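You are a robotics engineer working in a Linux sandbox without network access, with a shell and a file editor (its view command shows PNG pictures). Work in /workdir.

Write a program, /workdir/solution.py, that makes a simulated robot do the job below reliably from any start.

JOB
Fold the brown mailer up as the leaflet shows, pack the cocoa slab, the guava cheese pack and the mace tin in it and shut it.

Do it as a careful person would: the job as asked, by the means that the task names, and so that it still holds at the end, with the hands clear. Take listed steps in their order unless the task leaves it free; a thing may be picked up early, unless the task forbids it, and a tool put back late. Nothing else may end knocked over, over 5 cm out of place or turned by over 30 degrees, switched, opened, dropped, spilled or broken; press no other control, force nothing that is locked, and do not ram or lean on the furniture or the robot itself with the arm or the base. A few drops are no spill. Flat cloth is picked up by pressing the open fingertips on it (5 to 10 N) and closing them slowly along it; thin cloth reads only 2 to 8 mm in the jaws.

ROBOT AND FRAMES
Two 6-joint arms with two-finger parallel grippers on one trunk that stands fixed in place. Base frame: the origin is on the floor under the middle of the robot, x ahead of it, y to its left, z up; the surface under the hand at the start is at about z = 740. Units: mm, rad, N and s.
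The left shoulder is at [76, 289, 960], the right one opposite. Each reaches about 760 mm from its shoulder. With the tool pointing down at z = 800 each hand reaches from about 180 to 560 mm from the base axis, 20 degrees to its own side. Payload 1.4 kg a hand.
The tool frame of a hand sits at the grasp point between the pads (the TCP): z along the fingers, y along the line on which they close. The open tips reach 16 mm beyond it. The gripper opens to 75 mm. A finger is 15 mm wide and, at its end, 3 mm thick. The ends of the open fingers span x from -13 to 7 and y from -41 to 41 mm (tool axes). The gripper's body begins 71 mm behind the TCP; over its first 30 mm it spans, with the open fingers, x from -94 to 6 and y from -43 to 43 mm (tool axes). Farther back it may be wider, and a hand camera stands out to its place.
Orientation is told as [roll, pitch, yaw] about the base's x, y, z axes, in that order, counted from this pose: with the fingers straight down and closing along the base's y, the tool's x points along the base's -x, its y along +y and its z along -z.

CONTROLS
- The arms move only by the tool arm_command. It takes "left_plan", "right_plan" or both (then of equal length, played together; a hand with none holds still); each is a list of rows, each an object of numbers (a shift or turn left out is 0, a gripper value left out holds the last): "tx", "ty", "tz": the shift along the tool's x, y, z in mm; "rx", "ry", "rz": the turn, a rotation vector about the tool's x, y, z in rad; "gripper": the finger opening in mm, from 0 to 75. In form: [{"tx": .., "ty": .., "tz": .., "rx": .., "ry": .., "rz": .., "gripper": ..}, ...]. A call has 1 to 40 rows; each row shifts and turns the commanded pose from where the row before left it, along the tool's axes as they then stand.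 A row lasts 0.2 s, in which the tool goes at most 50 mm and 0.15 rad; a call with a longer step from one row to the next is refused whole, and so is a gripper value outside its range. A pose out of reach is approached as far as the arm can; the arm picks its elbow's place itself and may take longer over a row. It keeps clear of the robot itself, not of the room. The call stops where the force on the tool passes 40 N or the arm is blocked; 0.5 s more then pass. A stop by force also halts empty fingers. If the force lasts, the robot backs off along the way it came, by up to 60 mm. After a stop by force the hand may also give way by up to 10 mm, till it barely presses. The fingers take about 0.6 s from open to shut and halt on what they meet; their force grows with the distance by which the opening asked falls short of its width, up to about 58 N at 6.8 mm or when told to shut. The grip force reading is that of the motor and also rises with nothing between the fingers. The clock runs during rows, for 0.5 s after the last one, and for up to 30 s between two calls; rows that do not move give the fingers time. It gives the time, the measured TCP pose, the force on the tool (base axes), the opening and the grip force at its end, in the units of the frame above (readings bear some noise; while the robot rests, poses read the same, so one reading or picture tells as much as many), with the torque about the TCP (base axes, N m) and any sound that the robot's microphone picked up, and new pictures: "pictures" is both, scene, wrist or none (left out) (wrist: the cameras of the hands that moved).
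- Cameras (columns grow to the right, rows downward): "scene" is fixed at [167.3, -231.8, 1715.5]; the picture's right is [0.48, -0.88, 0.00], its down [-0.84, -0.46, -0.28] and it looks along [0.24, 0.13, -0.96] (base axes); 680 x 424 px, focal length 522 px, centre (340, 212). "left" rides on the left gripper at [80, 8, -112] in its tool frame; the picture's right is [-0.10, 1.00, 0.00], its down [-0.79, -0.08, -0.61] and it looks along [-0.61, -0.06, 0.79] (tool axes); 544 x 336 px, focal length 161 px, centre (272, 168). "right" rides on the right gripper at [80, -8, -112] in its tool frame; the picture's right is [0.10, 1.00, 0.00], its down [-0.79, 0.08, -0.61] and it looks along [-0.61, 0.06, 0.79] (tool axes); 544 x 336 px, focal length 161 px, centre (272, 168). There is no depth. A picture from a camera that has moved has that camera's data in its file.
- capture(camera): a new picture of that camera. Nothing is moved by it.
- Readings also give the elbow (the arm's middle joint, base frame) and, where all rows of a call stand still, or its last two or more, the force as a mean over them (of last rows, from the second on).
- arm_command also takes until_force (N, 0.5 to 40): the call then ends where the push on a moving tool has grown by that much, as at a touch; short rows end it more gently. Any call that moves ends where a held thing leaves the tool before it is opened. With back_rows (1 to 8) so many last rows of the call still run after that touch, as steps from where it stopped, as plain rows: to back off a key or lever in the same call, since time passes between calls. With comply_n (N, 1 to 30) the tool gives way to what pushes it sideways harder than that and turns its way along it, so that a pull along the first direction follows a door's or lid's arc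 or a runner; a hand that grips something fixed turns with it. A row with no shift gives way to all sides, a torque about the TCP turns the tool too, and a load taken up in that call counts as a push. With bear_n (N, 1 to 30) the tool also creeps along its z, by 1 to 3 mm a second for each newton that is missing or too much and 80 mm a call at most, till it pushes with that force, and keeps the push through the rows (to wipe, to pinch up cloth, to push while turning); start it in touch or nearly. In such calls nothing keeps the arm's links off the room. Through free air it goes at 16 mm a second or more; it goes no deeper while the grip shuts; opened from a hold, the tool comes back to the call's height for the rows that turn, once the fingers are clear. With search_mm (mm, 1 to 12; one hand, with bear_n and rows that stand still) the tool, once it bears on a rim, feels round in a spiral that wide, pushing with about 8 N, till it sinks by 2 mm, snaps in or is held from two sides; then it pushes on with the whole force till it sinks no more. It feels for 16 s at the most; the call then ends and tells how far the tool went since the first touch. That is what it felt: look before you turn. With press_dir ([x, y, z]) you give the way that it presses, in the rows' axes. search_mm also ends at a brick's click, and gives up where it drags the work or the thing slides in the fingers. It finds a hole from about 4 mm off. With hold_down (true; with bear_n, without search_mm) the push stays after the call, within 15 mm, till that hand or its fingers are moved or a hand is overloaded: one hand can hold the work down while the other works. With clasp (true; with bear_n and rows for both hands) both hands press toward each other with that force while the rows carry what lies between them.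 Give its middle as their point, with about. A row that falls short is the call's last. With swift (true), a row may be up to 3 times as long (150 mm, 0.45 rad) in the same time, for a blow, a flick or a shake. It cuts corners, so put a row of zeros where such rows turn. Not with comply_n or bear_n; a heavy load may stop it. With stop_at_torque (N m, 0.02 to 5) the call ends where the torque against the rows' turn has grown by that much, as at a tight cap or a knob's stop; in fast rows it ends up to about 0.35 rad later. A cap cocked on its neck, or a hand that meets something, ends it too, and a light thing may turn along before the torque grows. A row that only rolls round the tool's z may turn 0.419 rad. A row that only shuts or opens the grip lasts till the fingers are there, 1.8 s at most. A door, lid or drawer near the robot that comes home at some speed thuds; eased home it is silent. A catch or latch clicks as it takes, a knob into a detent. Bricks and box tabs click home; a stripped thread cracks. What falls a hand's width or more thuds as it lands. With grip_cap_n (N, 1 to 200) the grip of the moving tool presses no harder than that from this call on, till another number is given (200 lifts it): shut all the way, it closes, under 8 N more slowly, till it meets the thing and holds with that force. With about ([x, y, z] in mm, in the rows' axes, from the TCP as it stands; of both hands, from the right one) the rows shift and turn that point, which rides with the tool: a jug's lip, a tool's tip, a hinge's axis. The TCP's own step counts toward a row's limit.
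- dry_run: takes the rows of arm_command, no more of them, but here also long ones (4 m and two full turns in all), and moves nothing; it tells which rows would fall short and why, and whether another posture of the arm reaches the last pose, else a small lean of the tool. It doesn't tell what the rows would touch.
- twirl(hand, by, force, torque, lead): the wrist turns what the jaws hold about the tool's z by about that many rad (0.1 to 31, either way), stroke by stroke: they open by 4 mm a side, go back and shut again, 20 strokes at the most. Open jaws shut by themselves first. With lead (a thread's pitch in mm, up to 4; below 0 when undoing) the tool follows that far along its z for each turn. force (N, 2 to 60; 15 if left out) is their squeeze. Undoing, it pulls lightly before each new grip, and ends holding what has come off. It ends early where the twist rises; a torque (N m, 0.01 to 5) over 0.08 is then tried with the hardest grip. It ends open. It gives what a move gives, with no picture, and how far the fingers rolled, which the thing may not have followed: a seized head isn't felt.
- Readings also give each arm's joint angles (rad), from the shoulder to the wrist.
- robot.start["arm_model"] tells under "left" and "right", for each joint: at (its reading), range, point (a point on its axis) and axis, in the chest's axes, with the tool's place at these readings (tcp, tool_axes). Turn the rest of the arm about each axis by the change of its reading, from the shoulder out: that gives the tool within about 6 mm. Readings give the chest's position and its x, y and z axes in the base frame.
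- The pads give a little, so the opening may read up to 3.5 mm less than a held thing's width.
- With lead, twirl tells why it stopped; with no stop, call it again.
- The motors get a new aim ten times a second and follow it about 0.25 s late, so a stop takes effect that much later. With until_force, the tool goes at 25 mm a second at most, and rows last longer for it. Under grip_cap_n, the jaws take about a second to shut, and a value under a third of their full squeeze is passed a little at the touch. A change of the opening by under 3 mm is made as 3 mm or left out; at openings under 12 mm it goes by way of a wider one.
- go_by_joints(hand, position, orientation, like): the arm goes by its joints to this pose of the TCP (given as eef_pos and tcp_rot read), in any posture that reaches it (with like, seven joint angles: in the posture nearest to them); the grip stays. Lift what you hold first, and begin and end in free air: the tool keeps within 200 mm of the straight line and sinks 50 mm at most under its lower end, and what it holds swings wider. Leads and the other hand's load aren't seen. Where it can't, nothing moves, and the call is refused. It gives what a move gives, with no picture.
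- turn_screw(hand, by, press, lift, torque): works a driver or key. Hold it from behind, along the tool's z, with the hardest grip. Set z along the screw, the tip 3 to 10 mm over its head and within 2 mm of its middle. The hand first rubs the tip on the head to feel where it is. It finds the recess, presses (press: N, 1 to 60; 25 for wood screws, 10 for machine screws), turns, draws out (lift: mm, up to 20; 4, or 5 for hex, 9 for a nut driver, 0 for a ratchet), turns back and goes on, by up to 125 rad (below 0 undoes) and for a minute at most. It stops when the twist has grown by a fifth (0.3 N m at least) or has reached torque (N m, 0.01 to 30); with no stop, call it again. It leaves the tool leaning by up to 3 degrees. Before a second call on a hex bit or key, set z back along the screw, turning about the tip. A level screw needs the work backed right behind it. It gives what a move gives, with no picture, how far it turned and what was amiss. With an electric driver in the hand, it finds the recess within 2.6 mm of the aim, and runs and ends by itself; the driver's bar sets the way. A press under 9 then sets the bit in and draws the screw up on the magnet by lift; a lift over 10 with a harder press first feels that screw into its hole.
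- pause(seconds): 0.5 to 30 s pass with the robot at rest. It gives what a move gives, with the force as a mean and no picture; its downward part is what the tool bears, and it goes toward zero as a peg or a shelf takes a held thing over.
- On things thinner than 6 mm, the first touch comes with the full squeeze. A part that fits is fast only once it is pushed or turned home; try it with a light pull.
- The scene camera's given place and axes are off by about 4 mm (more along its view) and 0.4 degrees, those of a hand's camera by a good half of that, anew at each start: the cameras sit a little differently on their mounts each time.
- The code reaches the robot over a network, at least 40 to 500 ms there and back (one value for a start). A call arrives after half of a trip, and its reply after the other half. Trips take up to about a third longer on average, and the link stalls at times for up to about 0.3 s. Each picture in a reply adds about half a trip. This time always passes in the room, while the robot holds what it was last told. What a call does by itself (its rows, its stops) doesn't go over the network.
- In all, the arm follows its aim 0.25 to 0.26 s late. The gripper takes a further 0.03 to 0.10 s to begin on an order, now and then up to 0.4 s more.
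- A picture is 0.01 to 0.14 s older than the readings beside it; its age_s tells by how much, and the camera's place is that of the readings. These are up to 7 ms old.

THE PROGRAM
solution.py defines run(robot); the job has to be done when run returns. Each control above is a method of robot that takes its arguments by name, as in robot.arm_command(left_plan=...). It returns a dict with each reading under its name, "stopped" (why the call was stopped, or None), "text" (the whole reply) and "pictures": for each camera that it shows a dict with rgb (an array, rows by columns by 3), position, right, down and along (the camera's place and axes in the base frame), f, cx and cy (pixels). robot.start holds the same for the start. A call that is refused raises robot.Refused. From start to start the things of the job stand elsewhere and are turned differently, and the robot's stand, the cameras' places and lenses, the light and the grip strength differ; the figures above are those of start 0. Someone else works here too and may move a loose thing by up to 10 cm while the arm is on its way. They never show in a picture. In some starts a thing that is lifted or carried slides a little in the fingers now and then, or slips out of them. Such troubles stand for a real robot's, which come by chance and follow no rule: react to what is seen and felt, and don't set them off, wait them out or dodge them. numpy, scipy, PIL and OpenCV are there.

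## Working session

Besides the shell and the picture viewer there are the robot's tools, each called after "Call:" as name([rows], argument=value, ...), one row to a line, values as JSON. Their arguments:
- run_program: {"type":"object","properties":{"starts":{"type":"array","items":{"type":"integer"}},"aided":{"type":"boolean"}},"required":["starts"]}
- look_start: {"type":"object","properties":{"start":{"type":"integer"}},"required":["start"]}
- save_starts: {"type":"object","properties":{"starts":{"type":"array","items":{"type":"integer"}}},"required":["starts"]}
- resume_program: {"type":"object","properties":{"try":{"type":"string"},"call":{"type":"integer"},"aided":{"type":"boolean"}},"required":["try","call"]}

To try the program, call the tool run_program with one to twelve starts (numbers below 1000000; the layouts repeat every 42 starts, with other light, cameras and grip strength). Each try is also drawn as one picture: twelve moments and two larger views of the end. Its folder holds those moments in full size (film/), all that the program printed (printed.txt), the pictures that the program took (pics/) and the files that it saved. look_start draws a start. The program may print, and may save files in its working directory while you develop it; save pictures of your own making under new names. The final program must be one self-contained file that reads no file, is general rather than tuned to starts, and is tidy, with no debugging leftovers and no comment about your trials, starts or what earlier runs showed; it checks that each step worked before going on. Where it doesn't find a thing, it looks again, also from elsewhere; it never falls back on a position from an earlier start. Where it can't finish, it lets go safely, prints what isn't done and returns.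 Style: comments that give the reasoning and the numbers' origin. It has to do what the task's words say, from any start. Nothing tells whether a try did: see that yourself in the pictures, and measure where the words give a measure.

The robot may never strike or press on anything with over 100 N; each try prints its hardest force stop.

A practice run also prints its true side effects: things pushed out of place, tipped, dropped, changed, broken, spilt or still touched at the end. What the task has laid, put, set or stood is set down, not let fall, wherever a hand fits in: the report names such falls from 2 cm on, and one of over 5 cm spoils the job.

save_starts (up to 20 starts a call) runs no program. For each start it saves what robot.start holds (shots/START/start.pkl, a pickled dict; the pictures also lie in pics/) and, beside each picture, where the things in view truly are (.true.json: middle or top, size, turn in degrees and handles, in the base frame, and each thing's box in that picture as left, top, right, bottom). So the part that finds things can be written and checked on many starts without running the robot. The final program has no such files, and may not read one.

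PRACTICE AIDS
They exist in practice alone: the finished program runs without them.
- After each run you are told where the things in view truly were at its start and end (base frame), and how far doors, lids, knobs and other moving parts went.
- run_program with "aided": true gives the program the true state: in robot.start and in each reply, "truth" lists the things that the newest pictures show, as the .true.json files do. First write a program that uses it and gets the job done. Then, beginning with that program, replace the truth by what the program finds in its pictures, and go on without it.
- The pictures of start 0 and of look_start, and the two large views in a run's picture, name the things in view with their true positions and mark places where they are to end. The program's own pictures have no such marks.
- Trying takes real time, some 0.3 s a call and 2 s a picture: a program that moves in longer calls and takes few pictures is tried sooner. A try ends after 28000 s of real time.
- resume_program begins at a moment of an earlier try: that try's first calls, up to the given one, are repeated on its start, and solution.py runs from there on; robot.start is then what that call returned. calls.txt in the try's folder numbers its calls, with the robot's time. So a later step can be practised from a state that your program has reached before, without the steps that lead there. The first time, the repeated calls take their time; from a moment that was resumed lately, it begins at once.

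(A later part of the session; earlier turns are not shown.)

```bash
cd /workdir && cat src/40_arm.py src/50_motion.py
```

```text
# ---------------------------------------------------------------- the arms

TIP = vec(0, 0, 16)  # the fingertips, from the TCP


def attitude(fingers, camera_side):
    """Tool axes from the way the fingers point and the side the camera is on."""
    z = unit(fingers)
    x = unit(camera_side - z * (z @ camera_side))
    return np.column_stack([x, np.cross(z, x), z])


@dataclass(frozen=True)
class Pose:
    """The tool's point `tool` is at `point` and pushes with `force`; `gap` is asked of the jaws."""
    point: np.ndarray
    axes: np.ndarray
    gap: float = None
    tool: np.ndarray = field(default_factory=TIP.copy)
    force: np.ndarray = field(default_factory=lambda: np.zeros(3))

    @property
    def tcp(self):
        return self.point - self.axes @ self.tool

    def but(self, **changes):
        return replace(self, **changes)

    def shifted(self, u, v, z):
        return self.but(point=self.point + (u, v, z))

    def backed(self, distance):
        return self.but(point=self.point - self.axes[:, 2] * distance)

    def pressing(self, down):
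        return self.but(force=-UP * down)

    def turned(self, axis, degrees, about):
        spin = turn(axis, degrees)
        return self.but(point=about + spin @ (self.point - about), axes=spin @ self.axes)

    def mirrored(self, side):
        across, jaws = vec(side, 1, 1), vec(1, side, 1)
        return Pose(self.point * across, across[:, None] * self.axes * jaws, self.gap,
                    self.tool * jaws, self.force * across)

    def out_of(self, frame):
        return self.but(point=frame.origin + frame.axes @ self.point, axes=frame.axes @ self.axes,
                        force=frame.axes @ self.force)

    def into(self, frame):
        return self.but(point=(self.point - frame.origin) @ frame.axes, axes=frame.axes.T @ self.axes,
                        force=self.force @ frame.axes)


# A frame laid out like that of a mailer square to the robot, for moves about the table.
BENCH = Mailer(vec(0, 0, TABLE), turn(UP, -90))


class Chain:
    """Kinematics of one arm, from the model that the robot supplies."""
    JOINTS = [0, 1, 3, 4, 5, 6]  # the model's third joint is a dummy

    def __init__(self, model, chest):
        self.home, self.limits, self.points, self.axes = (
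            np.array(model[key])[self.JOINTS] for key in ('at', 'range', 'point', 'axis'))
        self.points = self.points + chest
        self.axes = self.axes / np.linalg.norm(self.axes, axis=1)[:, None]
        self.skews = np.array([skew(a) for a in self.axes])
        self.tcp = np.array(model['tcp']) + chest
        self.tool = nearest_rotation(np.array(model['tool_axes']).T)

    def forward(self, joints):
        """The TCP, the tool's axes, and a point on and the axis of each joint."""
        change = (joints - self.home)[:, None, None]
        spins = np.eye(3) + np.sin(change) * self.skews + (1 - np.cos(change)) * self.skews @ self.skews
        total, shift, points, axes = np.eye(3), np.zeros(3), [], []
        for spin, point, axis in zip(spins, self.points, self.axes):
            points.append(total @ point + shift)
            axes.append(total @ axis)
            total = total @ spin
            shift = points[-1] - total @ point
        return total @ self.tcp + shift, total @ self.tool, np.array(points), np.array(axes)

    def jacobian(self, joints, tool):
        tcp, tool_axes, points, axes = self.forward(joints)
        return np.cross(axes, tcp + tool_axes @ tool - points).T

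    def inverse(self, tcp, tool_axes, joints):
        """The nearest joints within their limits, and by how many mm they miss."""
        for _ in range(50):
            place, turned, points, axes = self.forward(joints)
            miss = np.r_[tcp - place, 200 * log_rot(tool_axes @ turned.T)]
            if np.linalg.norm(miss) < .1:
                break
            slopes = np.vstack([np.cross(axes, place - points).T, 200 * axes.T])
            step = np.linalg.solve(slopes.T @ slopes + 20 * np.eye(6), slopes.T @ miss)
            joints = self.limited(joints + step * min(1, .4 / abs(step).max()))
        return joints, np.linalg.norm(miss)

    def limited(self, joints):
        return np.clip(joints, self.limits[:, 0] + vec(.02, .02, .1, .02, .02, .02), self.limits[:, 1] - .02)


def hand_spheres(gap, side):
    """Spheres (x, y, z, radius) in tool axes that cover fingers, body, wrist and camera."""
    spheres = []
    for up in 2, 10, 20, 32, 44, 56, 68:
        heel, half = np.interp(up, [0, 15, 35, 50, 63], [-6, -22, -42, -60, -95]), np.interp(up, [0, 35, 70], [1.5, 4, 11])
        spheres += [(x, k * (gap / 2 + half), 16 - up, half) for k in (-1, 1)
                    for x in np.linspace(heel + half, 6 - half, int((6 - heel) / 16) + 2)]
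    spheres += [(x, y, z, 14) for x in (-80, -56, -32, -8) for y in (-29, 0, 29) for z in (-70, -88)]
    spheres += [(-44, 0, z, 33) for z in range(-200, -100, 25)]
    spheres += [(x, 8 * side, -118, 8 if x < 70 else 16) for x in range(0, 90, 14)]
    return np.array(spheres)


class Arm:
    """One arm: what it was told, what it reads, and how far its readings are from the truth."""
    # Spread of its errors: 6 joint zeros (rad), shoulder place (mm), camera place (mm) and
    # turn (rad) on the hand, and the sag of two wrist joints (rad per N m).
    SPREAD = vec(.02, .015, .02, .05, .04, .04, 12, 5, 5, 2, 2, 2.5, .005, .005, .005, .003, .003)
    STIFFNESS = vec(80, 80, 80, 12, 12, 12) * 1000  # N mm/rad, from pushes against the table
    GIVE = .55   # mm/N that the fingers bend sideways without the motors knowing
    LONGER = 3   # mm by which the tips touch the table sooner than they look to

    def __init__(self, side, start):
        self.side, self.name = side, HAND[side]
        self.chain = Chain(start['arm_model'][self.name], np.array(start['chest position']))
        self.errors = np.zeros(len(self.SPREAD))
        self.read(start)
        picture = start['pictures'][self.name]
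        self.mount_axes = self.axes.T @ self.picture_axes(picture)
        self.mount_told = (picture['position'] - self.tcp) @ self.axes
        self.frame = BENCH     # where this hand believes the mailer to be
        self.holding = False
        self.tint = None       # the table's colour in this hand's camera
        self.adopt_reading()

    def read(self, reply):
        self.tcp = np.array(reply[self.name + '_eef_pos'])
        self.axes = Rotation.from_euler('xyz', reply[self.name + '_tcp_rot']).as_matrix() * (-1, 1, -1)
        self.joints = np.array(reply[self.name + '_joint angles'])[Chain.JOINTS]
        self.gap = reply[self.name + '_finger_gap']

    def adopt_reading(self):
        """Take the pose that is read as the one commanded, as the robot does after a stop."""
        self.command, self.seed = (self.tcp, self.axes), self.joints
        self.goal = self.actual(TIP)

    def joint_errors(self, joints, errors):
        tcp, tool_axes, points, axes = self.chain.forward(joints)
        levers = (tcp + tool_axes @ vec(-44, 0, -110) - points[3:5]) / 1000  # to the hand's 10 N of weight
        sag = (.007 + errors[15:17]) * (axes[3:5] * np.cross(levers, -10 * UP)).sum(1)
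        return errors[:6] + np.r_[0, 0, 0, sag, 0]

    def corrected(self, tcp, axes, errors):
        read = self.chain.forward(self.joints)
        true = self.chain.forward(self.joints + self.joint_errors(self.joints, errors))
        spin = true[1] @ read[1].T
        return true[0] + spin @ (tcp - read[0]) + errors[6:9], spin @ axes

    def actual(self, tool):
        """Where that point of the tool is, by the corrected readings."""
        tcp, axes = self.corrected(self.tcp, self.axes, self.errors)
        return Pose(tcp + axes @ tool - UP * self.LONGER, axes, None, tool)

    @staticmethod
    def picture_axes(picture):
        return nearest_rotation(np.array([picture['right'], picture['down'], picture['along']]).T)

    def camera(self, picture, errors, on_hand=False):
        """The true camera of a picture, in the base frame or in the tool's."""
        tcp, axes = np.zeros(3), np.eye(3)
        if not on_hand:
            axes = self.picture_axes(picture) @ self.mount_axes.T
            tcp, axes = self.corrected(picture['position'] - axes @ self.mount_told, axes, errors)
        return Camera(tcp + axes @ (vec(80, -8 * self.side, -112) + errors[9:12]),
                      axes @ self.mount_axes @ rot(errors[12:15]),
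                      picture['f'], vec(picture['cx'], picture['cy']) - .5)

    def solve(self, pose, seed=None):
        """Joints that put the tool at a pose, and by how many mm they miss it."""
        axis = pose.axes[:, 2]
        tcp = pose.tcp + self.GIVE * (pose.force - axis * (pose.force @ axis)) + UP * self.LONGER - self.errors[6:9]
        if seed is None:
            reach = tcp - self.chain.points[0]
            seed = vec(self.side * np.arctan2(reach[1], reach[0]), .4, 1.5, 1, 1.57, 0)
        return self.chain.inverse(tcp, pose.axes, seed)

    def command_for(self, pose, joints):
        """The command that gives these true joints: soft joints push by being aimed beyond."""
        aimed = joints - self.joint_errors(joints, self.errors)
        aimed = aimed + pose.force @ self.chain.jacobian(joints, pose.tool) / self.STIFFNESS
        tcp, axes = self.chain.forward(self.chain.limited(aimed))[:2]
        # The robot refuses hand parts nearer than x = 177 below z = 865, where its trunk is.
        for corner in [(x, y, z) for x in (-94, 6) for y in (-43, 43) for z in (-101, -71)] + [(97, -15, -112), (97, 15, -112)]:
            x, _, z = tcp + axes @ corner
            if x < 179 and z < 878:
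                tcp = tcp + (EX * (179 - x) if 179 - x < 878 - z else UP * (878 - z))
        return tcp, axes

    def spheres(self, joints, gap):
        """Centres and radii of spheres over the hand and the forearm."""
        tcp, axes, points, _ = self.chain.forward(joints)
        hand = HAND_SPHERES[self.side][int(round(gap / 5))]
        centres = np.r_[tcp + hand[:, :3] @ axes.T, np.linspace(points[2], points[3], 7), points[4:5]]
        return centres + self.errors[6:9] - UP * self.LONGER, np.r_[hand[:, 3], [38] * 8]


HAND_SPHERES = {side: [hand_spheres(gap, -side) for gap in range(0, 80, 5)] for side in HAND}


def panel_distances():
    """For each panel, the distance from it of each mm of the flat drawing."""
    return np.array([cv2.distanceTransform((PANEL_MAP != k).astype('u1'), cv2.DIST_L2, 3) for k in range(len(NAMES))])


PANEL_DISTANCES = panel_distances()


def card_distance(frames, points):
    local = (points - frames[1][:, None]) @ frames[0]
    cell = np.clip(local[..., :2] + MAP_ORIGIN + .5, 0, 511).astype(int)
    aside = PANEL_DISTANCES[np.arange(len(NAMES))[:, None], cell[..., 1], cell[..., 0]]
    return np.hypot(aside, local[..., 2]).min(0) - CARD / 2


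# ---------------------------------------------------------------- moving

class Bumped(Exception):
    """The robot stopped a move because the hand met something hard."""


class Mover:
    """Plays poses on the robot.  Poses are given for the right hand in a frame, by default
    the mailer's as that hand last saw it, and are mirrored for the left."""
    ROW = .2  # s

    def __init__(self, robot):
        self.robot = robot
        self.arms = {side: Arm(side, robot.start) for side in HAND}
        self.mailer = None
        self.clicks = 0

    def take(self, reply):
        for arm in self.arms.values():
            arm.read(reply)
        self.clicks += 'click' in str(reply.get('heard', ''))
        return reply

    def wait(self, seconds):
        self.take(self.robot.pause(seconds=seconds))

    def placed(self, side, pose, frame=None):
        return pose.mirrored(side).out_of(frame or self.arms[side].frame)

    def where(self, side, tool=TIP, frame=None):
        """The pose that the hand has reached."""
        arm = self.arms[side]
        return arm.actual(tool * (1, side, 1)).into(frame or arm.frame).mirrored(side)

    def between(self, arm, start, seed, end, count):
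        """Poses and joints along a straight line of the tool point.  Large turns follow the
        joints, so that the wrist never takes the short way into its stop."""
        origin, spin = start.tcp + start.axes @ end.tool, log_rot(start.axes.T @ end.axes)
        by_joints = (seed, arm.solve(end)[0]) if np.linalg.norm(spin) > 1 else None
        for part in np.arange(1, count + 1) / count:
            axes = start.axes @ rot(spin * part)
            if by_joints and part < 1:
                axes = arm.chain.forward(by_joints[0] + (by_joints[1] - by_joints[0]) * part)[1]
            pose = end.but(point=origin + (end.point - origin) * part, axes=axes,
                           force=start.force + (end.force - start.force) * part)
            seed = arm.solve(pose, seed)[0]
            yield pose, seed

    def play(self, plans, speed, **options):
        """plans: {side: poses in the base frame}; the hands go through theirs in step."""
        rows = {side: [] for side in plans}
        for k in range(max(map(len, plans.values()))):
            ends = {self.arms[side]: poses[min(k, len(poses) - 1)] for side, poses in plans.items()}
            count = max(max(np.linalg.norm(end.point - arm.goal.tcp - arm.goal.axes @ end.tool) / (speed * self.ROW),
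                            np.linalg.norm(log_rot(arm.goal.axes.T @ end.axes)) / .12,
                            np.linalg.norm(end.force - arm.goal.force) / 3, 1) for arm, end in ends.items())
            paths = [list(self.between(arm, arm.goal, arm.seed, end, int(np.ceil(count)))) for arm, end in ends.items()]
            for step in zip(*paths):
                commands = [arm.command_for(*part) for arm, part in zip(ends, step)]
                spins = [log_rot(arm.command[1].T @ axes) for arm, (_, axes) in zip(ends, commands)]
                shifts = [tcp - arm.command[0] for arm, (tcp, _) in zip(ends, commands)]
                pieces = int(max(np.linalg.norm(shifts, axis=1).max() / 49, np.linalg.norm(spins, axis=1).max() / .148)) + 1
                for arm, (pose, joints), command, shift, spin in zip(ends, step, commands, shifts, spins):
                    for piece in range(pieces):
                        axes = arm.command[1] @ rot(spin * piece / pieces)
                        row = dict(zip(('tx', 'ty', 'tz', 'rx', 'ry', 'rz'), (np.r_[shift @ axes, spin] / pieces).tolist()))
                        rows[arm.side].append(row if pose.gap is None else {**row, 'gripper': float(pose.gap)})
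                    arm.command, arm.goal, arm.seed = command, pose, joints
        for first in range(0, len(rows[side := next(iter(rows))]), 40):
            reply = self.take(self.robot.arm_command(
                **{HAND[side] + '_plan': rows[side][first:first + 40] for side in rows}, **options))
            if reply['stopped']:
                for arm in self.arms.values():
                    arm.adopt_reading()
                raise Bumped(reply['stopped'])

    def move(self, side, poses, speed=100, frame=None, other=None, **options):
        """Go through the poses in straight lines, the other hand through `other` if given."""
        plans = {side: poses, **({-side: other} if other else {})}
        self.play({s: [self.placed(s, pose, frame) for pose in plan] for s, plan in plans.items()}, speed, **options)

    def settle(self, side):
        """In free air the arm rests close to its command.  If not, the robot has cut a move
        short, and the reading is the better guess of what it now commands."""
        arm = self.arms[side]
        if np.linalg.norm(arm.tcp - arm.command[0]) > 6 or np.linalg.norm(log_rot(arm.axes.T @ arm.command[1])) > .04:
            goal = arm.goal
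            arm.adopt_reading()
            self.play({side: [goal]}, 100)

    def room(self, arm, route, gap):
        """The least clearance along a route from the mailer, the table and the other arm."""
        other = self.arms[-arm.side]
        theirs, their_radii = other.spheres(other.seed, other.gap)
        frames = self.mailer.frames() if self.mailer else None
        start, seed, found = arm.goal, arm.seed, []
        for end in route:
            count = np.linalg.norm(end.tcp - start.tcp) / 16 + np.linalg.norm(log_rot(start.axes.T @ end.axes)) / .13
            for pose, seed in self.between(arm, start, seed, end, int(count) + 1):
                centres, radii = arm.spheres(seed, gap)
                apart = np.linalg.norm(centres[::3, None] - theirs[::3], axis=2) - radii[::3, None] - their_radii[::3]
                found.append(min((centres[:, 2] - radii).min() - TABLE - 12, apart.min() - 35,
                                 (card_distance(frames, centres) - radii).min() if frames else 99,
                                 25 - np.linalg.norm(arm.chain.forward(seed)[0] + arm.errors[6:9] - pose.tcp)))
            start = end
        return np.array(found)

    def route(self, side, target):
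        """The first of some ways, from direct to high and wide, that keeps clear of everything."""
        arm = self.arms[side]
        frame = self.mailer or BENCH
        ends = [arm.goal.but(gap=target.gap, force=np.zeros(3)), target]
        ends = [pose.into(frame).mirrored(side) for pose in ends]
        gap = max(arm.gap, target.gap or 0)
        best = -np.inf, None
        for wide, high, first in [(0, 0, 0)] + [(u, z, f) for u, z in ((0, 110), (200, 0), (0, 170), (230, 130), (270, 200), (0, 320))
                                                for f in ((0, 1, 2) if u and z else (0,))]:
            def via(pose, u, z):
                return pose.but(point=vec(max(pose.point[0], u) if u else pose.point[0], pose.point[1], max(pose.point[2], z)))
            way = [via(ends[0], wide * (first == 1), high * (first == 2)), via(ends[0], wide, high), via(ends[1], wide, high),
                   via(ends[1], wide * (first == 1), high * (first == 2)), ends[1]]
            way = [self.placed(side, pose, frame) for before, pose in zip(ends[:1] + way, way)
                   if pose is ends[1] or np.linalg.norm(pose.point - before.point) > 1 or pose.axes is not before.axes]
            room = self.room(arm, way, gap)
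            # The ends are given, so less room is asked close to them.
            steps = np.arange(len(room))
            wanted = np.minimum(12, np.minimum(room[0] + 2 * steps, room[-1] + 2 * steps[::-1]))
            if (room - wanted).min() > best[0]:
                best = (room - wanted).min(), way
            if best[0] > -1:
                break
        return best[1]

    def travel(self, side, pose, frame=None, speed=220, **options):
        """Go through free air to a pose."""
        self.play({side: self.route(side, self.placed(side, pose, frame))}, speed, **options)
        self.settle(side)
```

```bash
cd /workdir && cat src/60_watch.py src/99_run.py solution.py dev.py
```

```text
# ---------------------------------------------------------------- looking, and learning the arms

MAP_CELL = 6.0
MAP_POINTS = np.stack(np.meshgrid(np.arange(-60, 860, MAP_CELL), np.arange(-720, 720, MAP_CELL), [TABLE],
                                  indexing='ij'), -1)[:, :, 0]


def from_above(views, layer):
    """The mean of a layer of several views on a map of the table, and how well each cell is seen."""
    total = weight = 0
    for view in views:
        pixels = view.camera.project(MAP_POINTS)
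        seen = sample(view.known, pixels) * (300 / np.linalg.norm(MAP_POINTS - view.camera.place, axis=-1)) ** 3
        total, weight = total + seen * sample(layer(view).astype('f4'), pixels), weight + seen
    return (total / (weight + .01)).astype('f4'), weight


def find_blank(views):
    """The flat blank anywhere within reach and at any turn: card inside it, none around it."""
    card, _ = from_above(views, lambda view: (2 * view.card - 1) * (view.red < .25))
    offsets = np.stack(np.meshgrid(*[np.arange(-52, 53) * MAP_CELL] * 2, indexing='ij'), -1)
    x, y = MAP_POINTS[..., 0], MAP_POINTS[..., 1]
    best = -np.inf, None
    for yaw in range(-180, 180, 4):
        cell = np.clip(offsets @ turn(UP, yaw)[:2, :2] + MAP_ORIGIN, 0, 511).astype(int)
        inside = (PANEL_MAP[cell[..., 1], cell[..., 0]] >= 0).astype('f4')
        around = cv2.dilate(inside, np.ones((13, 13))) - inside
        score = cv2.filter2D(card, -1, (inside / inside.sum() - around / around.sum()) / 2, borderType=cv2.BORDER_CONSTANT)
        score[(x < 130) | (x > 640) | (abs(y) > 450)] = -1
        k = np.unravel_index(score.argmax(), score.shape)
        if score[k] > best[0]:
            best = score[k], BENCH.at(x[k], y[k], yaw)
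    return best


def finger_apex(rgb, expected, reach=11):
    """The pixel of a dark fingertip's point against a bright ground, or None."""
    left, top = np.rint(expected).astype(int) - reach
    grey = rgb[top:top + 2 * reach + 1, left:left + 2 * reach + 1].astype('f4').mean(-1)
    grey = cv2.resize(grey, None, fx=4, fy=4, interpolation=cv2.INTER_CUBIC)
    ground, finger = np.median(grey[:20]), np.percentile(grey[-20:], 10)
    _, labels = cv2.connectedComponents((grey < (ground + finger) / 2).astype('u1'))
    rows, columns = np.nonzero(labels == np.bincount(labels[-1], minlength=2)[1:].argmax() + 1)
    if finger > .55 * ground or len(rows) < 50 or rows.min() < 4:
        return None
    point = columns[rows < rows.min() + 8]
    return (vec(point.mean(), rows.min()) + .5) / 4 - .5 + (left, top) if np.ptp(point) <= 32 else None


def aimed(elevation, azimuth, roll):
    """The right hand pointing inward, down by elevation and toward the lid by azimuth.  The
    camera is underneath at roll 0 and on the robot's side at roll 90."""
    fingers = vec(-cos(elevation) * cos(azimuth), cos(elevation) * sin(azimuth), -sin(elevation))
    return attitude(fingers, -UP) @ turn(UP, roll)


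class Watcher(Mover):
    """Keeps track of the mailer.  While it lies flat, each picture of it also teaches a Kalman
    filter the errors of that arm; the filter's state is both arms' errors and x, y, yaw."""
    ROUGH = (12, 3)  # slack in height and tilt for an arm whose errors are not yet known

    def __init__(self, robot):
        super().__init__(robot)
        self.covariance = np.diag(np.r_[Arm.SPREAD, Arm.SPREAD, 60, 60, 20] ** 2)
        self.tints = {side: [] for side in HAND}
        self.loose = {}  # creases that have been worked, and how far they may give

    def snap(self, side):
        return self.robot.capture(camera=HAND[side])['pictures'][HAND[side]]

    def view(self, side, picture):
        arm = self.arms[side]
        camera = arm.camera(picture, arm.errors)
        if len(self.tints[side]) < 8 and len(colours := table_colours(picture['rgb'], camera)) > 100:
            self.tints[side].append(np.median(colours[:, 1:], 0))
        return View(picture['rgb'], camera, np.median(self.tints[side], 0) if self.tints[side] else vec(.08, -.18))

    def believe(self, side, mailer):
        self.mailer = mailer.level()
        for arm in self.arms.values():
            if arm.side == side or not arm.holding:
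                arm.frame = self.mailer

    def filter(self, side, residual, noise, gate):
        """Update the filter so that residual(errors, blank) tends to zero, unless it is an outlier."""
        own = slice(0, 17) if side > 0 else slice(17, 34)
        state = np.r_[self.arms[1].errors, self.arms[-1].errors, self.mailer.origin[:2], self.mailer.yaw]
        miss = residual(state[own], state[34:])
        slopes = np.zeros((len(miss), len(state)))
        for k in np.r_[own, 34:37]:
            nudged = state + 1e-4 * np.eye(len(state))[k]
            slopes[:, k] = (residual(nudged[own], nudged[34:]) - miss) / 1e-4
        inverse = np.linalg.inv(slopes @ self.covariance @ slopes.T + noise)
        if miss @ inverse @ miss > gate:
            return False
        gain = self.covariance @ slopes.T @ inverse
        state = state - gain @ miss
        self.covariance = self.covariance - gain @ slopes @ self.covariance
        for arm, errors in zip((self.arms[1], self.arms[-1]), (state[:17], state[17:34])):
            arm.errors = errors
            arm.goal = arm.actual(arm.goal.tool).but(gap=arm.goal.gap)
        self.believe(side, self.mailer.at(*state[34:]))
        return True

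    def forget_place(self):
        self.covariance[34:, :] = self.covariance[:, 34:] = 0
        self.covariance[34:, 34:] = np.diag(vec(60, 60, 20) ** 2)

    def learn_fingers(self, side, picture):
        """The fingertips in the picture tell where the camera sits on the hand."""
        arm = self.arms[side]
        for k in (-1, 1) if arm.gap > 20 else (0,):
            tip = vec(6, k * (arm.gap / 2 + 1.7), 16)
            found = finger_apex(picture['rgb'], arm.camera(picture, arm.errors, True).project(tip))
            if found is not None:
                self.filter(side, lambda errors, _: arm.camera(picture, errors, True).project(tip) - found,
                            np.eye(2) * .5 ** 2, 14)

    def learn(self, side, picture):
        """Learn from a picture of the flat blank; False if it was not found in it."""
        arm, view = self.arms[side], self.view(side, picture)
        for span in 24, 130:
            fit = track(view, self.mailer, {}, {}, span, self.ROUGH)
            if fit.share > .7 and fit.matched > 50:
                break
        else:
            return False

        def residual(errors, blank):
            camera = arm.camera(picture, errors)
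            spin = camera.axes @ view.camera.axes.T
            origin = camera.place + spin @ (fit.mailer.origin - view.camera.place)
            return np.r_[origin - (*blank[:2], TABLE), log_rot(spin @ fit.mailer.axes @ turn(UP, -blank[2])) / DEG]

        # Friction leaves each posture off by about 0.8 mm and 0.35 degrees, whatever is learnt.
        lever = np.eye(6)
        lever[:3, 3:] = -skew(fit.mailer.origin - arm.tcp) * DEG
        noise = np.linalg.inv(fit.information) + lever @ np.diag(vec(.8, .8, .8, .35, .35, .35) ** 2) @ lever.T
        if not self.filter(side, residual, noise, 30):
            self.forget_place()  # the blank has been moved
            if not self.filter(side, residual, noise, 30):
                return False
        self.learn_fingers(side, picture)
        return True

    def survey(self, places):
        """Pictures of the table with both hands from each of these places."""
        shots = []
        for u, v, z, lean in places:
            for side in sorted(HAND, key=lambda s: s * self.arms[s].tcp[1]):
                self.travel(side, Pose(vec(u, v, z), attitude(vec(0, sin(lean), -cos(lean)), -EY), 0), BENCH)
            shots += [(side, self.snap(side), self.arms[side].joints) for side in HAND]
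        return shots

    def aside(self, side):
        """Out of the other hand's way and view."""
        self.travel(side, Pose(vec(290, 340, 170), aimed(70, 0, 60), 0), BENCH)

    def calibrate(self, side, attitudes, distance):
        """Look at the flat blank with the wrist turned in ways like those of the work."""
        self.aside(-side)
        arm, seen = self.arms[side], 0
        middle = (self.mailer.origin + self.mailer.axes @ vec(0, 40, 0) - BENCH.origin) @ BENCH.axes * (side, 1, 1)
        for axes in attitudes:
            wanted = middle - axes[:, 2] * distance + axes[:, 0] * (45, 45, 0)
            for part in np.linspace(0, 1, 6):
                pose = Pose(wanted + part * (vec(170, 350, wanted[2]) - wanted) * (1, 1, 0), axes, 0)
                u, v, _ = pose.point
                if -40 < u < 380 and 280 < v < 470 and arm.solve(self.placed(side, pose, BENCH))[1] < 1:
                    self.travel(side, pose, BENCH)
                    seen += self.learn(side, self.snap(side))
                    break
        return seen


import sys; sys.path.insert(0,'/workdir')
from dev import *
from main import *
def run(robot):
    rb=Rec(robot); w=Watcher(rb); t0=time.time()
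    shots=w.survey([(130,330,250,10),(340,400,230,20)])
    sc,m=find_blank([w.view(s,p) for s,p,_ in shots]); T=rb.ever['brown mailer']; w.believe(1,m)
    err=lambda:np.array([*(w.mailer.origin[:2]-T['centre'][:2]),wrap(w.mailer.yaw-T['yaw'])])
    print('blank',T['centre'],T['yaw'],round(sc,2),err())
    at=[aimed(85,0,90),aimed(85,0,0),aimed(45,0,90),aimed(42,0,0),aimed(40,45,50),aimed(50,20,125),aimed(60,70,-40)]
    for s in(1,-1): print(w.calibrate(s,at,160),err(),w.arms[s].errors/Arm.SPREAD)
    shots2=w.survey([(130,330,250,10),(340,400,230,20)])
    pickle.dump(dict(arms=w.arms,shots=shots,shots2=shots2,mailer=w.mailer,ever=rb.ever,tints=w.tints),open('s.pkl','wb')); print(rb.t,time.time()-t0)
import sys,pickle,time,os,glob; sys.path.insert(0,'/workdir')
import numpy as np, main as M
np.set_printoptions(precision=1,suppress=True,linewidth=200)
class Rec:
    def __init__(s,robot):
        s.rb=robot; s.start=robot.start; s.Refused=robot.Refused; s.ever={}; s.truth={}; s.n=0; s.t=robot.start.get('time_s',0); s.keep('start',{},robot.start); s.force=False
    def keep(s,name,kw,r):
        if 'truth' in r and r.get('pictures'): s.truth={t['name'].replace('brown mailer ',''):t for t in r['truth']}; s.ever.update(s.truth)
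        s.t=r.get('time_s',s.t)
        with open('log.pkl','ab') as f: pickle.dump(dict(r,call=name),f)
        for k in r:
            if ' hand' in k: print('   CLIP',s.n,k[:5],r[k][:90])
        if r.get('stopped'): print('   STOP',s.n,r['stopped'][:80])
    def __getattr__(s,name):
        def f(**kw):
            if name=='arm_command' and s.force: kw['pictures']='wrist'
            r=getattr(s.rb,name)(**kw); s.n+=1; s.keep(name,kw,r); return r
        return f
def load(d):
    L=[]
    with open(d+'/log.pkl','rb') as f:
        while True:
            try: L.append(pickle.load(f))
            except EOFError: return L
```

```bash
cd /workdir && cat ex.py fold.py
```

```text
from arm import *
np.set_printoptions(precision=1,suppress=True,linewidth=200)
def unit(v): v=np.asarray(v,float); return v/np.linalg.norm(v)
def ori(z,x):
    z=unit(z); x=unit(np.asarray(x,float)-z*(z@np.asarray(x,float))); return np.c_[x,np.cross(z,x),z]
HAND=np.array([(x,y,z) for x in(-94,6) for y in(-43,43) for z in(-101,-71)]+[(0,-43,16),(0,43,16),(97,-15,-112),(97,15,-112)],float)
CHECK=[None]
class W:
    """tool point `off` at p (mailer frame), tool axes R, pushing with F"""
    def __init__(s,p,R,off=(0,0,16),F=(0,0,0),g=None): s.p,s.R,s.off,s.F,s.g=A(*p),R,A(*off),A(*F),g
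    def but(s,**k):
        d=dict(p=s.p,R=s.R,off=s.off,F=s.F,g=s.g); dp=k.pop('d',None); d.update(k)
        if dp is not None: d['p']=A(*d['p'])+dp
        return W(**d)
class Ex:
    def __init__(s,robot,cal=None):
        st=robot.start; s.rb=robot
        cmd=None; ever={}; st0=st
        if st.get('time_s',0)>0:
            import glob
            st0=load('/workdir/runs/020_start34')[0]
            for d in sorted(glob.glob('/workdir/runs/*_start34'))[::-1]:
                if not os.path.exists(d+'/log.pkl'): continue
                ever={}
                for r in load(d):
                    ever.update({t['name'].replace('brown mailer ',''):t for t in r.get('truth',[])})
                    if r['tag']!='start' and abs(r.get('time_s',-1)-st['time_s'])<.3 and all(np.abs(A(*r.get(h+'_eef_pos',(0,0,0)))-st[h+'_eef_pos']).max()<1 for h in('left','right')):
                        cmd=r['cmd']; break
                if cmd: break
            assert cmd
        s.b=Bot(robot,cmd); s.b.ever={**ever,**getattr(s.b,'ever',{})}; s.arm={h:Arm(h,st0) for h in('left','right')}
        X=pickle.load(open(f'/workdir/tmp/calib{cal}.pkl','rb'))
        for h in X: s.arm[h].x=X[h]; s.arm[h].trim=A(0,0,-3)
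        s.at={}
        for h,a in s.arm.items(): rd=a.read(st); a.q=rd[2]; s.at[h]=(*a.true(rd),np.zeros(3),A(0,0,16))
        s.relocate()
    def save(s): pickle.dump(dict(cmd=s.b.cmd,arm=s.arm,at=s.at,B=s.B,c=s.c,ever=s.b.ever),open(f'state{s.b.n}.pkl','wb'))
    def relocate(s):
        x,y,a=true_pose(s.b.ever); s.B=Rz(a); s.c=A(x,y,TABLE)
    def go(s,left=None,right=None,v=100,w=.7,**kw):
        Ws={h:(x if isinstance(x,list) else [x]) for h,x in(('left',left),('right',right)) if x is not None}
        out={h:[] for h in Ws}; seen=set()
        for k in range(max(map(len,Ws.values()))):
            seg={}; n=1
            for h in Ws:
                t=Ws[h][min(k,len(Ws[h])-1)]; p0,Ra,F0,_=s.at[h]; p0=p0+Ra@t.off
                p1,Rb,F1=s.c+s.B@t.p,s.B@t.R,s.B@t.F; r=lg(Ra.T@Rb); seg[h]=(p0,p1,Ra,r,F0,F1,t)
                n=max(n,np.ceil(np.linalg.norm(p1-p0)/(v*.2)),np.ceil(np.linalg.norm(r)/(w*.19)),np.ceil(np.linalg.norm(F1-F0)/3))
                s.at[h]=(p1-Rb@t.off,Rb,F1,t.off)
            for h,(p0,p1,Ra,r,F0,F1,t) in seg.items():
                a=s.arm[h]
                for f in np.arange(1,n+1)/n:
                    R=Ra@rv(r*f); c,q,e,m=a.solve(p0+(p1-p0)*f-R@t.off,R,F0+(F1-F0)*f,t.off); a.q=q
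                    if e>2 or m<-.02: raise RuntimeError(f'UNREACH {h} {t.p} {e:.1f} {q.round(2)} {m:.2f}')
                    HP=HAND@c[1].T+c[0]
                    if CHECK[0] and (f==1 or int(f*n+.5)%2==0):
                        hit=CHECK[0](W(s.B.T@(p0+(p1-p0)*f-s.c),s.B.T@R,t.off),s.b.r[h+'_finger_gap'] if t.g is None else t.g,a.s,true_angles(s.b.ever))
                        if hit and hit not in seen: seen.add(hit); print('HIT',h,hit,t.p)
                    if ((HP[:,0]<178)&(HP[:,2]<880)).any(): print('BODY',h,t.p,HP[:,0].min().round())
                    out[h].append((*c,t.g))
        r=s.b.move(**out,v=245,w=.74,**kw)
        for h in s.arm:
            if r['stopped'] or any(k.startswith(h+' hand') for k in r): a=s.arm[h]; rd=a.read(r); a.q=rd[2]; s.at[h]=(*a.true(rd),np.zeros(3),s.at[h][3])
        return r
    def tip(s,h,off=None):
        a=s.arm[h]; p,R=a.true(a.read(s.b.r)); return s.B.T@(p+R@(s.at[h][3] if off is None else A(*off))-s.c)
    def force(s,h):
        a=s.arm[h]; rd=a.read(s.b.r); qc,_=a.K.ik(*s.b.cmd[h],rd[2]); q,_=a.K.ik(rd[0],rd[1],rd[2]); J=a.K.jac(q); J=J[:3]+np.cross(J[3:].T,rd[1]@s.at[h][3]).T
        w=1/A(.4,.6,.5,.12,.12,.1); return s.B.T@np.linalg.lstsq(J.T/1000*w[:,None],(qc-q)*KP*w,rcond=None)[0]
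    def st(s,tag,*hs):
        an=true_angles(s.b.truth); m=s.b.ever['brown mailer']
        print(tag,' '.join(f'{k}={v:.0f}' for k,v in an.items() if abs(v)>=.5),'|',[int(v) for v in m['centre']],int(m['yaw']),m['tilt'] or '',*[f"{h[0]}{s.tip(h)}F{s.force(h)}" for h in hs],*[v for k,v in s.b.r.items() if 'sound' in k or 'heard' in k or 'micro' in k],*[l for l in s.b.r['text'].split('\n') if 'click' in l])

UP=A(0,0,1)
def pad(out,t,cam,g):
    """tool axes and pad point of the outer finger; the tip points inward by t degrees"""
    R=ori(-A(*out)*np.sin(t*D)-UP*np.cos(t*D),cam); return R,(0,g/2*np.sign(R[:,1]@A(*out)),16)
def arc(out,a): return A(*out)*np.cos(a*D)+UP*np.sin(a*D), -A(*out)*np.sin(a*D)+UP*np.cos(a*D)

def drag(e,x,y,yaw,F=2.5):
    L=W((-110,0,3),ori((.3,0,-1),(-1,-.5,0)),g=0); R=W((110,0,3),ori((-.3,0,-1),(1,-.5,0)),g=0)
    e.go(L.but(d=(0,0,50)),R.but(d=(0,0,50)),v=200)
    e.go([L.but(d=(0,0,6)),L.but(F=(0,0,-F))],[R.but(d=(0,0,6)),R.but(F=(0,0,-F))],v=60)
    e.B=Rz(yaw*D); e.c=A(x,y,TABLE)
    dl=np.zeros(3); dr=np.zeros(3)
    for k in range(3):
        e.go(L.but(F=(0,0,-F),d=dl),R.but(F=(0,0,-F),d=dr),v=50,w=.3)
        dl+=(L.p-e.tip('left'))*A(1,1,0); dr+=(R.p-e.tip('right'))*A(1,1,0)
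    e.go([L,L.but(d=(0,0,70))],[R,R.but(d=(0,0,70))],pictures='both'); e.st('dragged'); e.relocate()

class Rocker:
    def __init__(s,e,h,out,cam,lean=0): s.e,s.h,s.out,s.cam,s.lean=e,h,A(*out),cam,lean
    def w(s,t,gap,F=0,g=None,dz=0):
        R,o=pad(s.out,t,s.cam,gap); return W(s.P+UP*dz,R@Ry(-s.lean*D),A(*o)*A(1,-1,1)+A(6*(s.lean>0),0,0),(0,0,-F),g)
    def go(s,x,**k): return s.e.go(**{s.h:x},**k)
    def show(s,t): b=s.e.b; s.e.st(t,s.h); print('   ',b.r[s.h+'_force'],b.r[s.h+'_finger_gap'],b.r[s.h+'_gripper_force'])
    def land(s,P,F=18,t=3,high=30,g=75):
        s.P=A(*P); s.go([s.w(t,g,0,g,high)],v=200,grip_cap_n=200); s.go([s.w(t,g,0,g,10)]); align(s.e,s.h); s.go([s.w(t,g,0,g,6),s.w(t,g,1),s.w(t,g,1),s.w(t,g,F)],v=60)

def hold(e,h,w,F,high=60):
    e.go(**{h:w.but(d=(0,0,high))},v=200); e.go(**{h:[w.but(d=(0,0,6)),w.but(F=(0,0,-1)),w.but(F=(0,0,-1)),w.but(F=(0,0,-F))]},v=60)

def see(e,h,tag=''):
    """true tool pose in the mailer frame from the flat outline"""
    pic=e.b.cap(h); a=e.arm[h]; c,info=fit_cam(pic['rgb'],a.cam(a.read(e.b.r)),e.B,e.c,rads=(8,6,4,3,2),ang=true_angles(e.b.ever)); p,R=a.tool_of(c)
    p,R=e.B.T@(p-e.c),e.B.T@R; g=e.b.r[h+'_finger_gap']; an=true_angles(e.b.truth)
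    pm,Rm=a.true(a.read(e.b.r))
    print(tag,p+R@A(0,g/2,16),p+R@A(0,-g/2,16),'g',g,e.b.r[h+'_gripper_force'],'err',p-e.B.T@(pm-e.c),lg(R@(e.B.T@Rm).T)/D,len(info['r']),{k:v for k,v in an.items() if abs(v)>.4})
    return p,R

def align(e,h):
    """shift the hand's model so that it agrees with what its camera sees of the blank"""
    sync(e,h); pic=e.b.cap(h); a=e.arm[h]; rd=a.read(e.b.r); c,info=fit_cam(pic['rgb'],a.cam(rd),e.B,e.c,rads=(8,6,4,3,2),ang=true_angles(e.b.ever)); p,R=a.tool_of(c); pm,Rm=a.true(rd)
    d=(p+R@A(0,0,16))-(pm+Rm@A(0,0,16)); a.trim=a.trim+d*A(1,1,0); print('    align',d,lg(R@Rm.T)/D,len(info['r']))

def sync(e,h):
    p,R=e.b.pose(h)
    if np.linalg.norm(p-e.b.cmd[h][0])>7 or np.linalg.norm(lg(R.T@e.b.cmd[h][1]))>.04:
        print('SYNC',h,p-e.b.cmd[h][0]); e.b.cmd[h]=(p,R); a=e.arm[h]; rd=a.read(e.b.r); e.at[h]=(*a.true(rd),np.zeros(3),e.at[h][3])
from ex import *
HN={1:'right',-1:'left'}
def ang(e,n): return true_angles(e.b.ever).get(n,0)
def gap(e,h): return e.b.r[h+'_finger_gap']
def park(e,*ss,**k):
    e.go(**{HN[s]:W((200*s,-10,140),ori((-.3*s,0,-1),(s,-.5,0)),g=None) for s in ss},v=200,**k)
def rock(e,h,P,out,cam,tilt,g0=75,F=15,cap=12,gmin=54,high=25,t0=2.5,lean=0):
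    k=Rocker(e,h,out,cam,lean); k.land(P,high=high,F=F,g=g0,t=t0)
    k.go([k.w(t0,g0-2,F,0)]*4,grip_cap_n=cap); o=[gap(e,h)]; t=t0
    for t1 in(-10,-22,tilt):
        if gap(e,h)<gmin: break
        t=t1; k.go([k.w(t,gap(e,h),F)],w=.5); o.append(gap(e,h))
    e.st(f'rock {o}')
    if gap(e,h)>=gmin: e.b.keep(e.rb.pause(seconds=2),'')
    g=gap(e,h); k.go([k.w(t*.5,g,F),k.w(t*.45,g,3,75),k.w(t*.45,g,0,75),k.w(t*.4,g,0,dz=10),k.w(t*.2,75,0,dz=high+15)],w=.6,pictures='wrist'); e.relocate()
    e.st('  rest')
def inner(e):
    for s in(1,-1):
        park(e,-s)
        for i in range(4):
            rock(e,HN[s],(150*s,-25,2.8),(s,0,0),(0,-1,0),-48)
            if ang(e,'inner'+'RL'[s<0])>10: break
HOLD=W((-138,0,2.8),ori((.7,0,-1),(0,-1,0)),g=0)
def front(e):
    park(e,1); e.go(left=[HOLD.but(d=(0,0,60))]*4,grip_cap_n=200,v=200); hold(e,'left',HOLD,22)
    for i in range(6):
        th=ang(e,'front'); d=np.clip(69-66*np.cos(th*D),3,32)
        rock(e,'right',(35,-51.5+d,2.8),(0,-1,0),(1,0,0),-32,gmin=54 if th<9 else 25,F=15,high=25 if th<9 else 15)
        if ang(e,'front')>45: break
def wait(e,t): e.b.keep(e.rb.pause(seconds=t),'')
def front_push(e,top=152):
    out=A(0,-1,0); H=A(24,-51.5,1.4)
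    def at(a,r=None,F=0,g=75):
        d,n=arc(out,a); R,o=pad(out,np.interp(a,[0,45],[16,22]),(1,0,0),75)
        return W(H+d*(r or np.interp(a,[4,22,45,90,150],[62,57,52,52,54])),R@Ry(-22*D),A(*o)+A(6,0,0),n*F,g)
    e.go(right=[at(3,76).but(d=(0,0,40))],v=150,grip_cap_n=200); e.go(right=[at(3,76),at(4)],v=50)
    def sweep(a0,a1,F0=0,F1=0):
        n=int(abs(a1-a0)/10)+2; e.go(right=[at(a,F=F) for a,F in zip(np.linspace(a0,a1,n),np.linspace(F0,F1,n))],v=60,pictures='wrist')
    sweep(4,45,0,3); e.st('45','right'); sweep(45,100,3,4.5); e.st('100','right'); sweep(100,135,4.5,6); e.st('135','right','left'); sweep(135,top,6,14); e.st('top','right','left')
    wait(e,25); e.st('held'); sweep(top,80,3,0); e.go(right=at(75).but(d=(0,-5,50)),pictures='wrist'); e.st('front done'); e.relocate()
def wing_rock(e):
    for i in range(3):
        rock(e,'right',(75,175,2.8),(1,0,0),(0,-1,0),-38,g0=70,F=15,cap=12,gmin=46,high=60 if i==0 else 25,lean=28)
        if ang(e,'wingR')>10: break
def back_rock(e):
    for i in range(4):
        rock(e,'right',(94,54,2.8),(0,1,0),(1,0,0),-35,g0=64,F=14,cap=10,high=70 if i==0 else 25)
        if ang(e,'back')>5: break

HF=W((-25,28,2.8),ori((.7,0,-1),(0,-1,0)),g=0)
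HB=W((-25,-20,2.8),ori((.3,0,-1),(-1,0,0)),(6,0,16),g=0)
def unhold(e,h,w,high=60):
    p,R,F,off=e.at[h]; e.go(**{h:[w,w.but(d=(0,0,high))]},v=120)
def side(el,s=1,yaw=0): return ori((-s*np.cos(el*D),np.sin(yaw*D),-np.sin(el*D)),(0,-1,0))
def back_at(th,F=0):
    d,n=arc((0,1,0),th); r=np.interp(th,[30,50,95,120],[112,84,80,57]); u=np.interp(th,[30,45,90,120],[80,62,60,45])
    return W(A(u,51.5,1.4)+d*r-n*np.interp(th,[30,90,150],[4,1.5,3]),side(np.interp(th,[30,80,115],[17,17,45])),(6,0,16),n*F,0)
def sweep(e,h,at,a0,a1,F0=0,F1=0,**k):
    n=int(abs(a1-a0)/10)+2; e.go(**{h:[at(a,F) for a,F in zip(np.linspace(a0,a1,n),np.linspace(F0,F1,n))]},v=60,**k)
FAR=W((-137,0,2.8),ori((.7,0,-1),(0,-1,0)),g=0)
def back_fold(e,top=150):
    w=W((145,165,3.5),side(35),(6,0,16),g=0)
    e.go(right=[w.but(p=(170,90,110)),w.but(d=(0,0,30))],v=150,grip_cap_n=200); align(e,'right'); e.go(right=[w,w.but(p=(95,165,3.5))],v=50,pictures='wrist'); e.st('under','right')
    sweep(e,'right',back_at,30,50,.5,1.5,pictures='wrist'); e.st('50','right'); sweep(e,'right',back_at,50,95,1.5,2.6,pictures='wrist'); e.st('95','right','left')
    wait(e,12); sweep(e,'right',back_at,95,48,2,0); unhold(e,'left',HB,80); e.b.cap('left'); e.st('rest'); e.relocate(); hold(e,'left',FAR,32,80)
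    sweep(e,'right',back_at,50,100,0,2.6,pictures='wrist'); e.st('100','right'); sweep(e,'right',back_at,100,135,2.6,5,pictures='wrist'); e.st('135','right');  sweep(e,'right',back_at,135,top,5,13,pictures='both'); e.st('top','right','left')
    wait(e,20); e.st('held'); sweep(e,'right',back_at,top,85,4,0); e.go(right=[back_at(80),back_at(80).but(d=(100,0,20))],pictures='both'); e.st('back done'); e.relocate()
def mirror(w,s):
    if s>0: return w
    M=np.diag([-1.,1,1]); Y=np.diag([1.,-1,1]); return W(M@w.p,M@w.R@Y,Y@w.off,M@w.F,w.g)
def inward(el,yaw=0): return ori((-np.cos(el*D),np.sin(yaw*D),-np.sin(el*D)),(1,0,0))
def aim(el,yaw,roll):
    el,yaw,roll=el*D,yaw*D,roll*D; return ori((-np.cos(el)*np.cos(yaw),np.cos(el)*np.sin(yaw),-np.sin(el)),(0,0,-1))@Rz(roll)
EARS={1:A((-20,40,0,80),(40,45,10,80),(70,40,20,80),(100,35,30,80),(125,32,45,80),(150,30,50,80)),
 -1:A((-20,50,30,110),(10,50,40,90),(40,45,40,80),(70,40,50,60),(100,35,50,40),(125,35,40,30),(150,40,20,20))}
def ear_at(t,ph,F=0,a=39,z=13):
    """t=-1 front, +1 back"""
    d=A(np.cos(ph*D),-t*np.sin(ph*D),0); n=A(-np.sin(ph*D),-t*np.cos(ph*D),0); p=A(79.8,53*t,z)+d*a-n*6
    return W(p,aim(*[np.interp(ph,EARS[t][:,0],EARS[t][:,k]) for k in(1,2,3)]),(0,0,16),n*F,0)
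def ear(e,s,t,top=150):
    h=HN[s]; G=lambda x,**k: e.go(**{h:[mirror(w,s) for w in x]},**k); a0=-30 if t>0 else -45
    at=lambda a,F=0:mirror(ear_at(t,a,F),s)
    w=ear_at(t,a0); G([w.but(d=(50,0,45))],v=150,pictures='wrist'); align(e,h); G([w.but(d=(20,0,12)),w],v=80)
    for a,b,F0,F1 in((a0,15,0,1),(15,50,1,1.8),(50,95,1.8,2.5),(95,top,2.5,3.5)):
        sweep(e,h,at,a,b,F0,F1,pictures='wrist'); e.st(f'ear{t} {b}',h)
    wait(e,15); sweep(e,h,at,top,70,2,0); G([ear_at(t,70).but(d=(60,0,45))],v=120,pictures='both'); e.st('rest')
def fork(u,z,t,lean,g,F=(0,0,0),finger=1,v=-4,gc=None):
    """closing in the u-z plane; (u,z) = tip of the upper/inner finger (finger=1), of the outer one (-1) or the middle (0)"""
    R=ori((-np.sin(t*D),0,-np.cos(t*D)),(0,-1,0)); sg=np.sign(R[:,1]@A(-np.cos(t*D),0,np.sin(t*D)))
    return W((u,v,z),R@Ry(-lean*D),(6,sg*finger*g/2,16),F,g if gc is None else gc)
GAP=19; LEAN=42
def vec(a): return A(np.cos(a*D),0,np.sin(a*D))
def lift_at(a,F=0):
    r=np.interp(a,[2,20,50,94],[104,106,84,78]); p=A(83.3,0,1.4)+r*vec(a)
    return fork(p[0],p[2],np.interp(a,[2,30,94],[52,55,45]),np.interp(a,[5,50],[0,LEAN]),np.interp(a,[32,68],[0,32]),vec(a+np.interp(a,[20,94],[110,128]))*F)
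def turn_at(b,F=0):
    """inner tip on a circle about the top hinge, b degrees from the outward horizontal"""
    p=A(83.3,0,66.4)+np.interp(b,[113,220],[14,19])*vec(b)
    return fork(p[0],p[2],np.interp(b,[170,220],[45,0]),LEAN,np.interp(b,[160,220],[32,GAP]),vec(b+np.interp(b,[113,220],[112,85]))*F)
def down_at(z,g,F=0,gc=None,t=0): return fork(85.5+(66-z)*np.tan(-t*D),z,t,LEAN,g,(0,0,-F),finger=-1,gc=gc)
FLOOR=mirror(W((55,4,2.8),aim(46,-10,-33),g=0),-1)
def roll(e,s):
    h=HN[s]; M=lambda w:mirror(w,s); bias=np.zeros(3); G=lambda x,**k: e.go(**{h:[M(w.but(d=bias)) for w in x]},**k); c='RL'[s<0]
    def S(t):
        a=true_angles(e.b.ever); print(t,[a[k+c] for k in('outer','top','inner','fear','bear','wing')],a['back'],gap(e,h),e.b.r[h+'_gripper_force'],e.tip(h),e.force(h),[l for l in e.b.r['text'].split('\n') if 'click' in l or 'sound' in l],e.b.r['stopped'] or '')
    def fix(w,d): bias[:]+=d*(d@(w.p-e.tip(h)*A(s,1,1)))
    w=lift_at(2); G([w.but(d=(55,0,50))],v=150,pictures='wrist',grip_cap_n=200); align(e,h); G([w.but(d=(50,0,3)),w],v=60)
    for a,b,F0,F1 in((2,68,0,1.5),(68,94,1.5,2)):
        n=14; G([lift_at(x,F) for x,F in zip(np.linspace(a,b,n),np.linspace(F0,F1,n))],v=60,pictures='wrist'); S(f'lift {b}'); fix(lift_at(b),vec(b+30))
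    G([turn_at(113,2.5)],pictures='wrist'); S('set'); fix(turn_at(113),vec(135))
    for a,b,F in((113,135,6),(135,160,7),(160,180,7),(180,200,6),(200,220,5)):
        G([turn_at(x,F) for x in np.linspace(a,b,4)],v=40,pictures='wrist'); S(f'turn {b}'); bias*=.5
    bias*=0
    G([down_at(42,GAP,3)]*2,v=30,pictures='wrist'); S('down42')
    G([down_at(28,GAP,2,t=-4)]*2,v=30,pictures='wrist'); S('down28')
    G([down_at(28,g,1,0,t=-4) for g in(17,14,11,10,10,10,10,10,10)],v=30,pictures='wrist',grip_cap_n=20); S('squeezed')
def tap(e):
    out=A(0,-1,0); R=pad(out,22,(1,0,0),75)[0]@Ry(-22*D)
    def at(a,F=0): d,n=arc(out,a); return W(A(50,-51.5,1.4)+d*52-n*4,R,(6,0,16),n*F,0)
    e.go(right=[at(60).but(d=(30,0,50)),at(60)],v=120); sweep(e,'right',at,60,96,0,2,pictures='wrist'); e.st('tapF','right'); wait(e,2)
    e.go(right=[at(75),at(75).but(d=(60,0,50))],pictures='wrist'); e.st('rest')
    w=back_at(55); e.go(right=[W((180,40,100),side(30),g=0),w.but(d=(100,0,10)),w],v=120); sweep(e,'right',back_at,55,97,0,1.5,pictures='wrist'); e.st('tapB','right'); wait(e,2)
    e.go(right=[back_at(75),back_at(75).but(d=(110,0,10))],pictures='wrist'); e.st('rest')
def lid_pinch(th,wing,a=8,r=58,g=60,el=25):
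    d,n=arc((0,1,0),th); o=A(np.cos(wing*D),0,0)+n*np.sin(wing*D)
    return W(A(72,51.5,1.4)+(65+r)*d+o*a,ori(-o*np.cos(el*D)-d*np.sin(el*D),-d),(0,0,16),g=g)
def flatten(e,th):
    w=lid_pinch(th,10); e.go(right=[w.but(d=(90,-10,30)),w],v=100,grip_cap_n=200)
    e.go(right=[lid_pinch(th,10,g=0)]*6,grip_cap_n=15,pictures='wrist'); e.st('pinched','right')
    e.go(right=[lid_pinch(88,10,g=0),lid_pinch(90,-35,g=0)],v=40,pictures='wrist'); e.st('twisted','right'); wait(e,5)
    e.go(right=[lid_pinch(95,-5,g=0)]*2,v=40,pictures='wrist'); e.st('upright','right')
    w=lid_pinch(91,-5,g=40); e.go(right=[lid_pinch(93,-5,g=40)]*3+[w,w.but(d=(90,5,30))],v=100,pictures='both'); e.st('rest')
```

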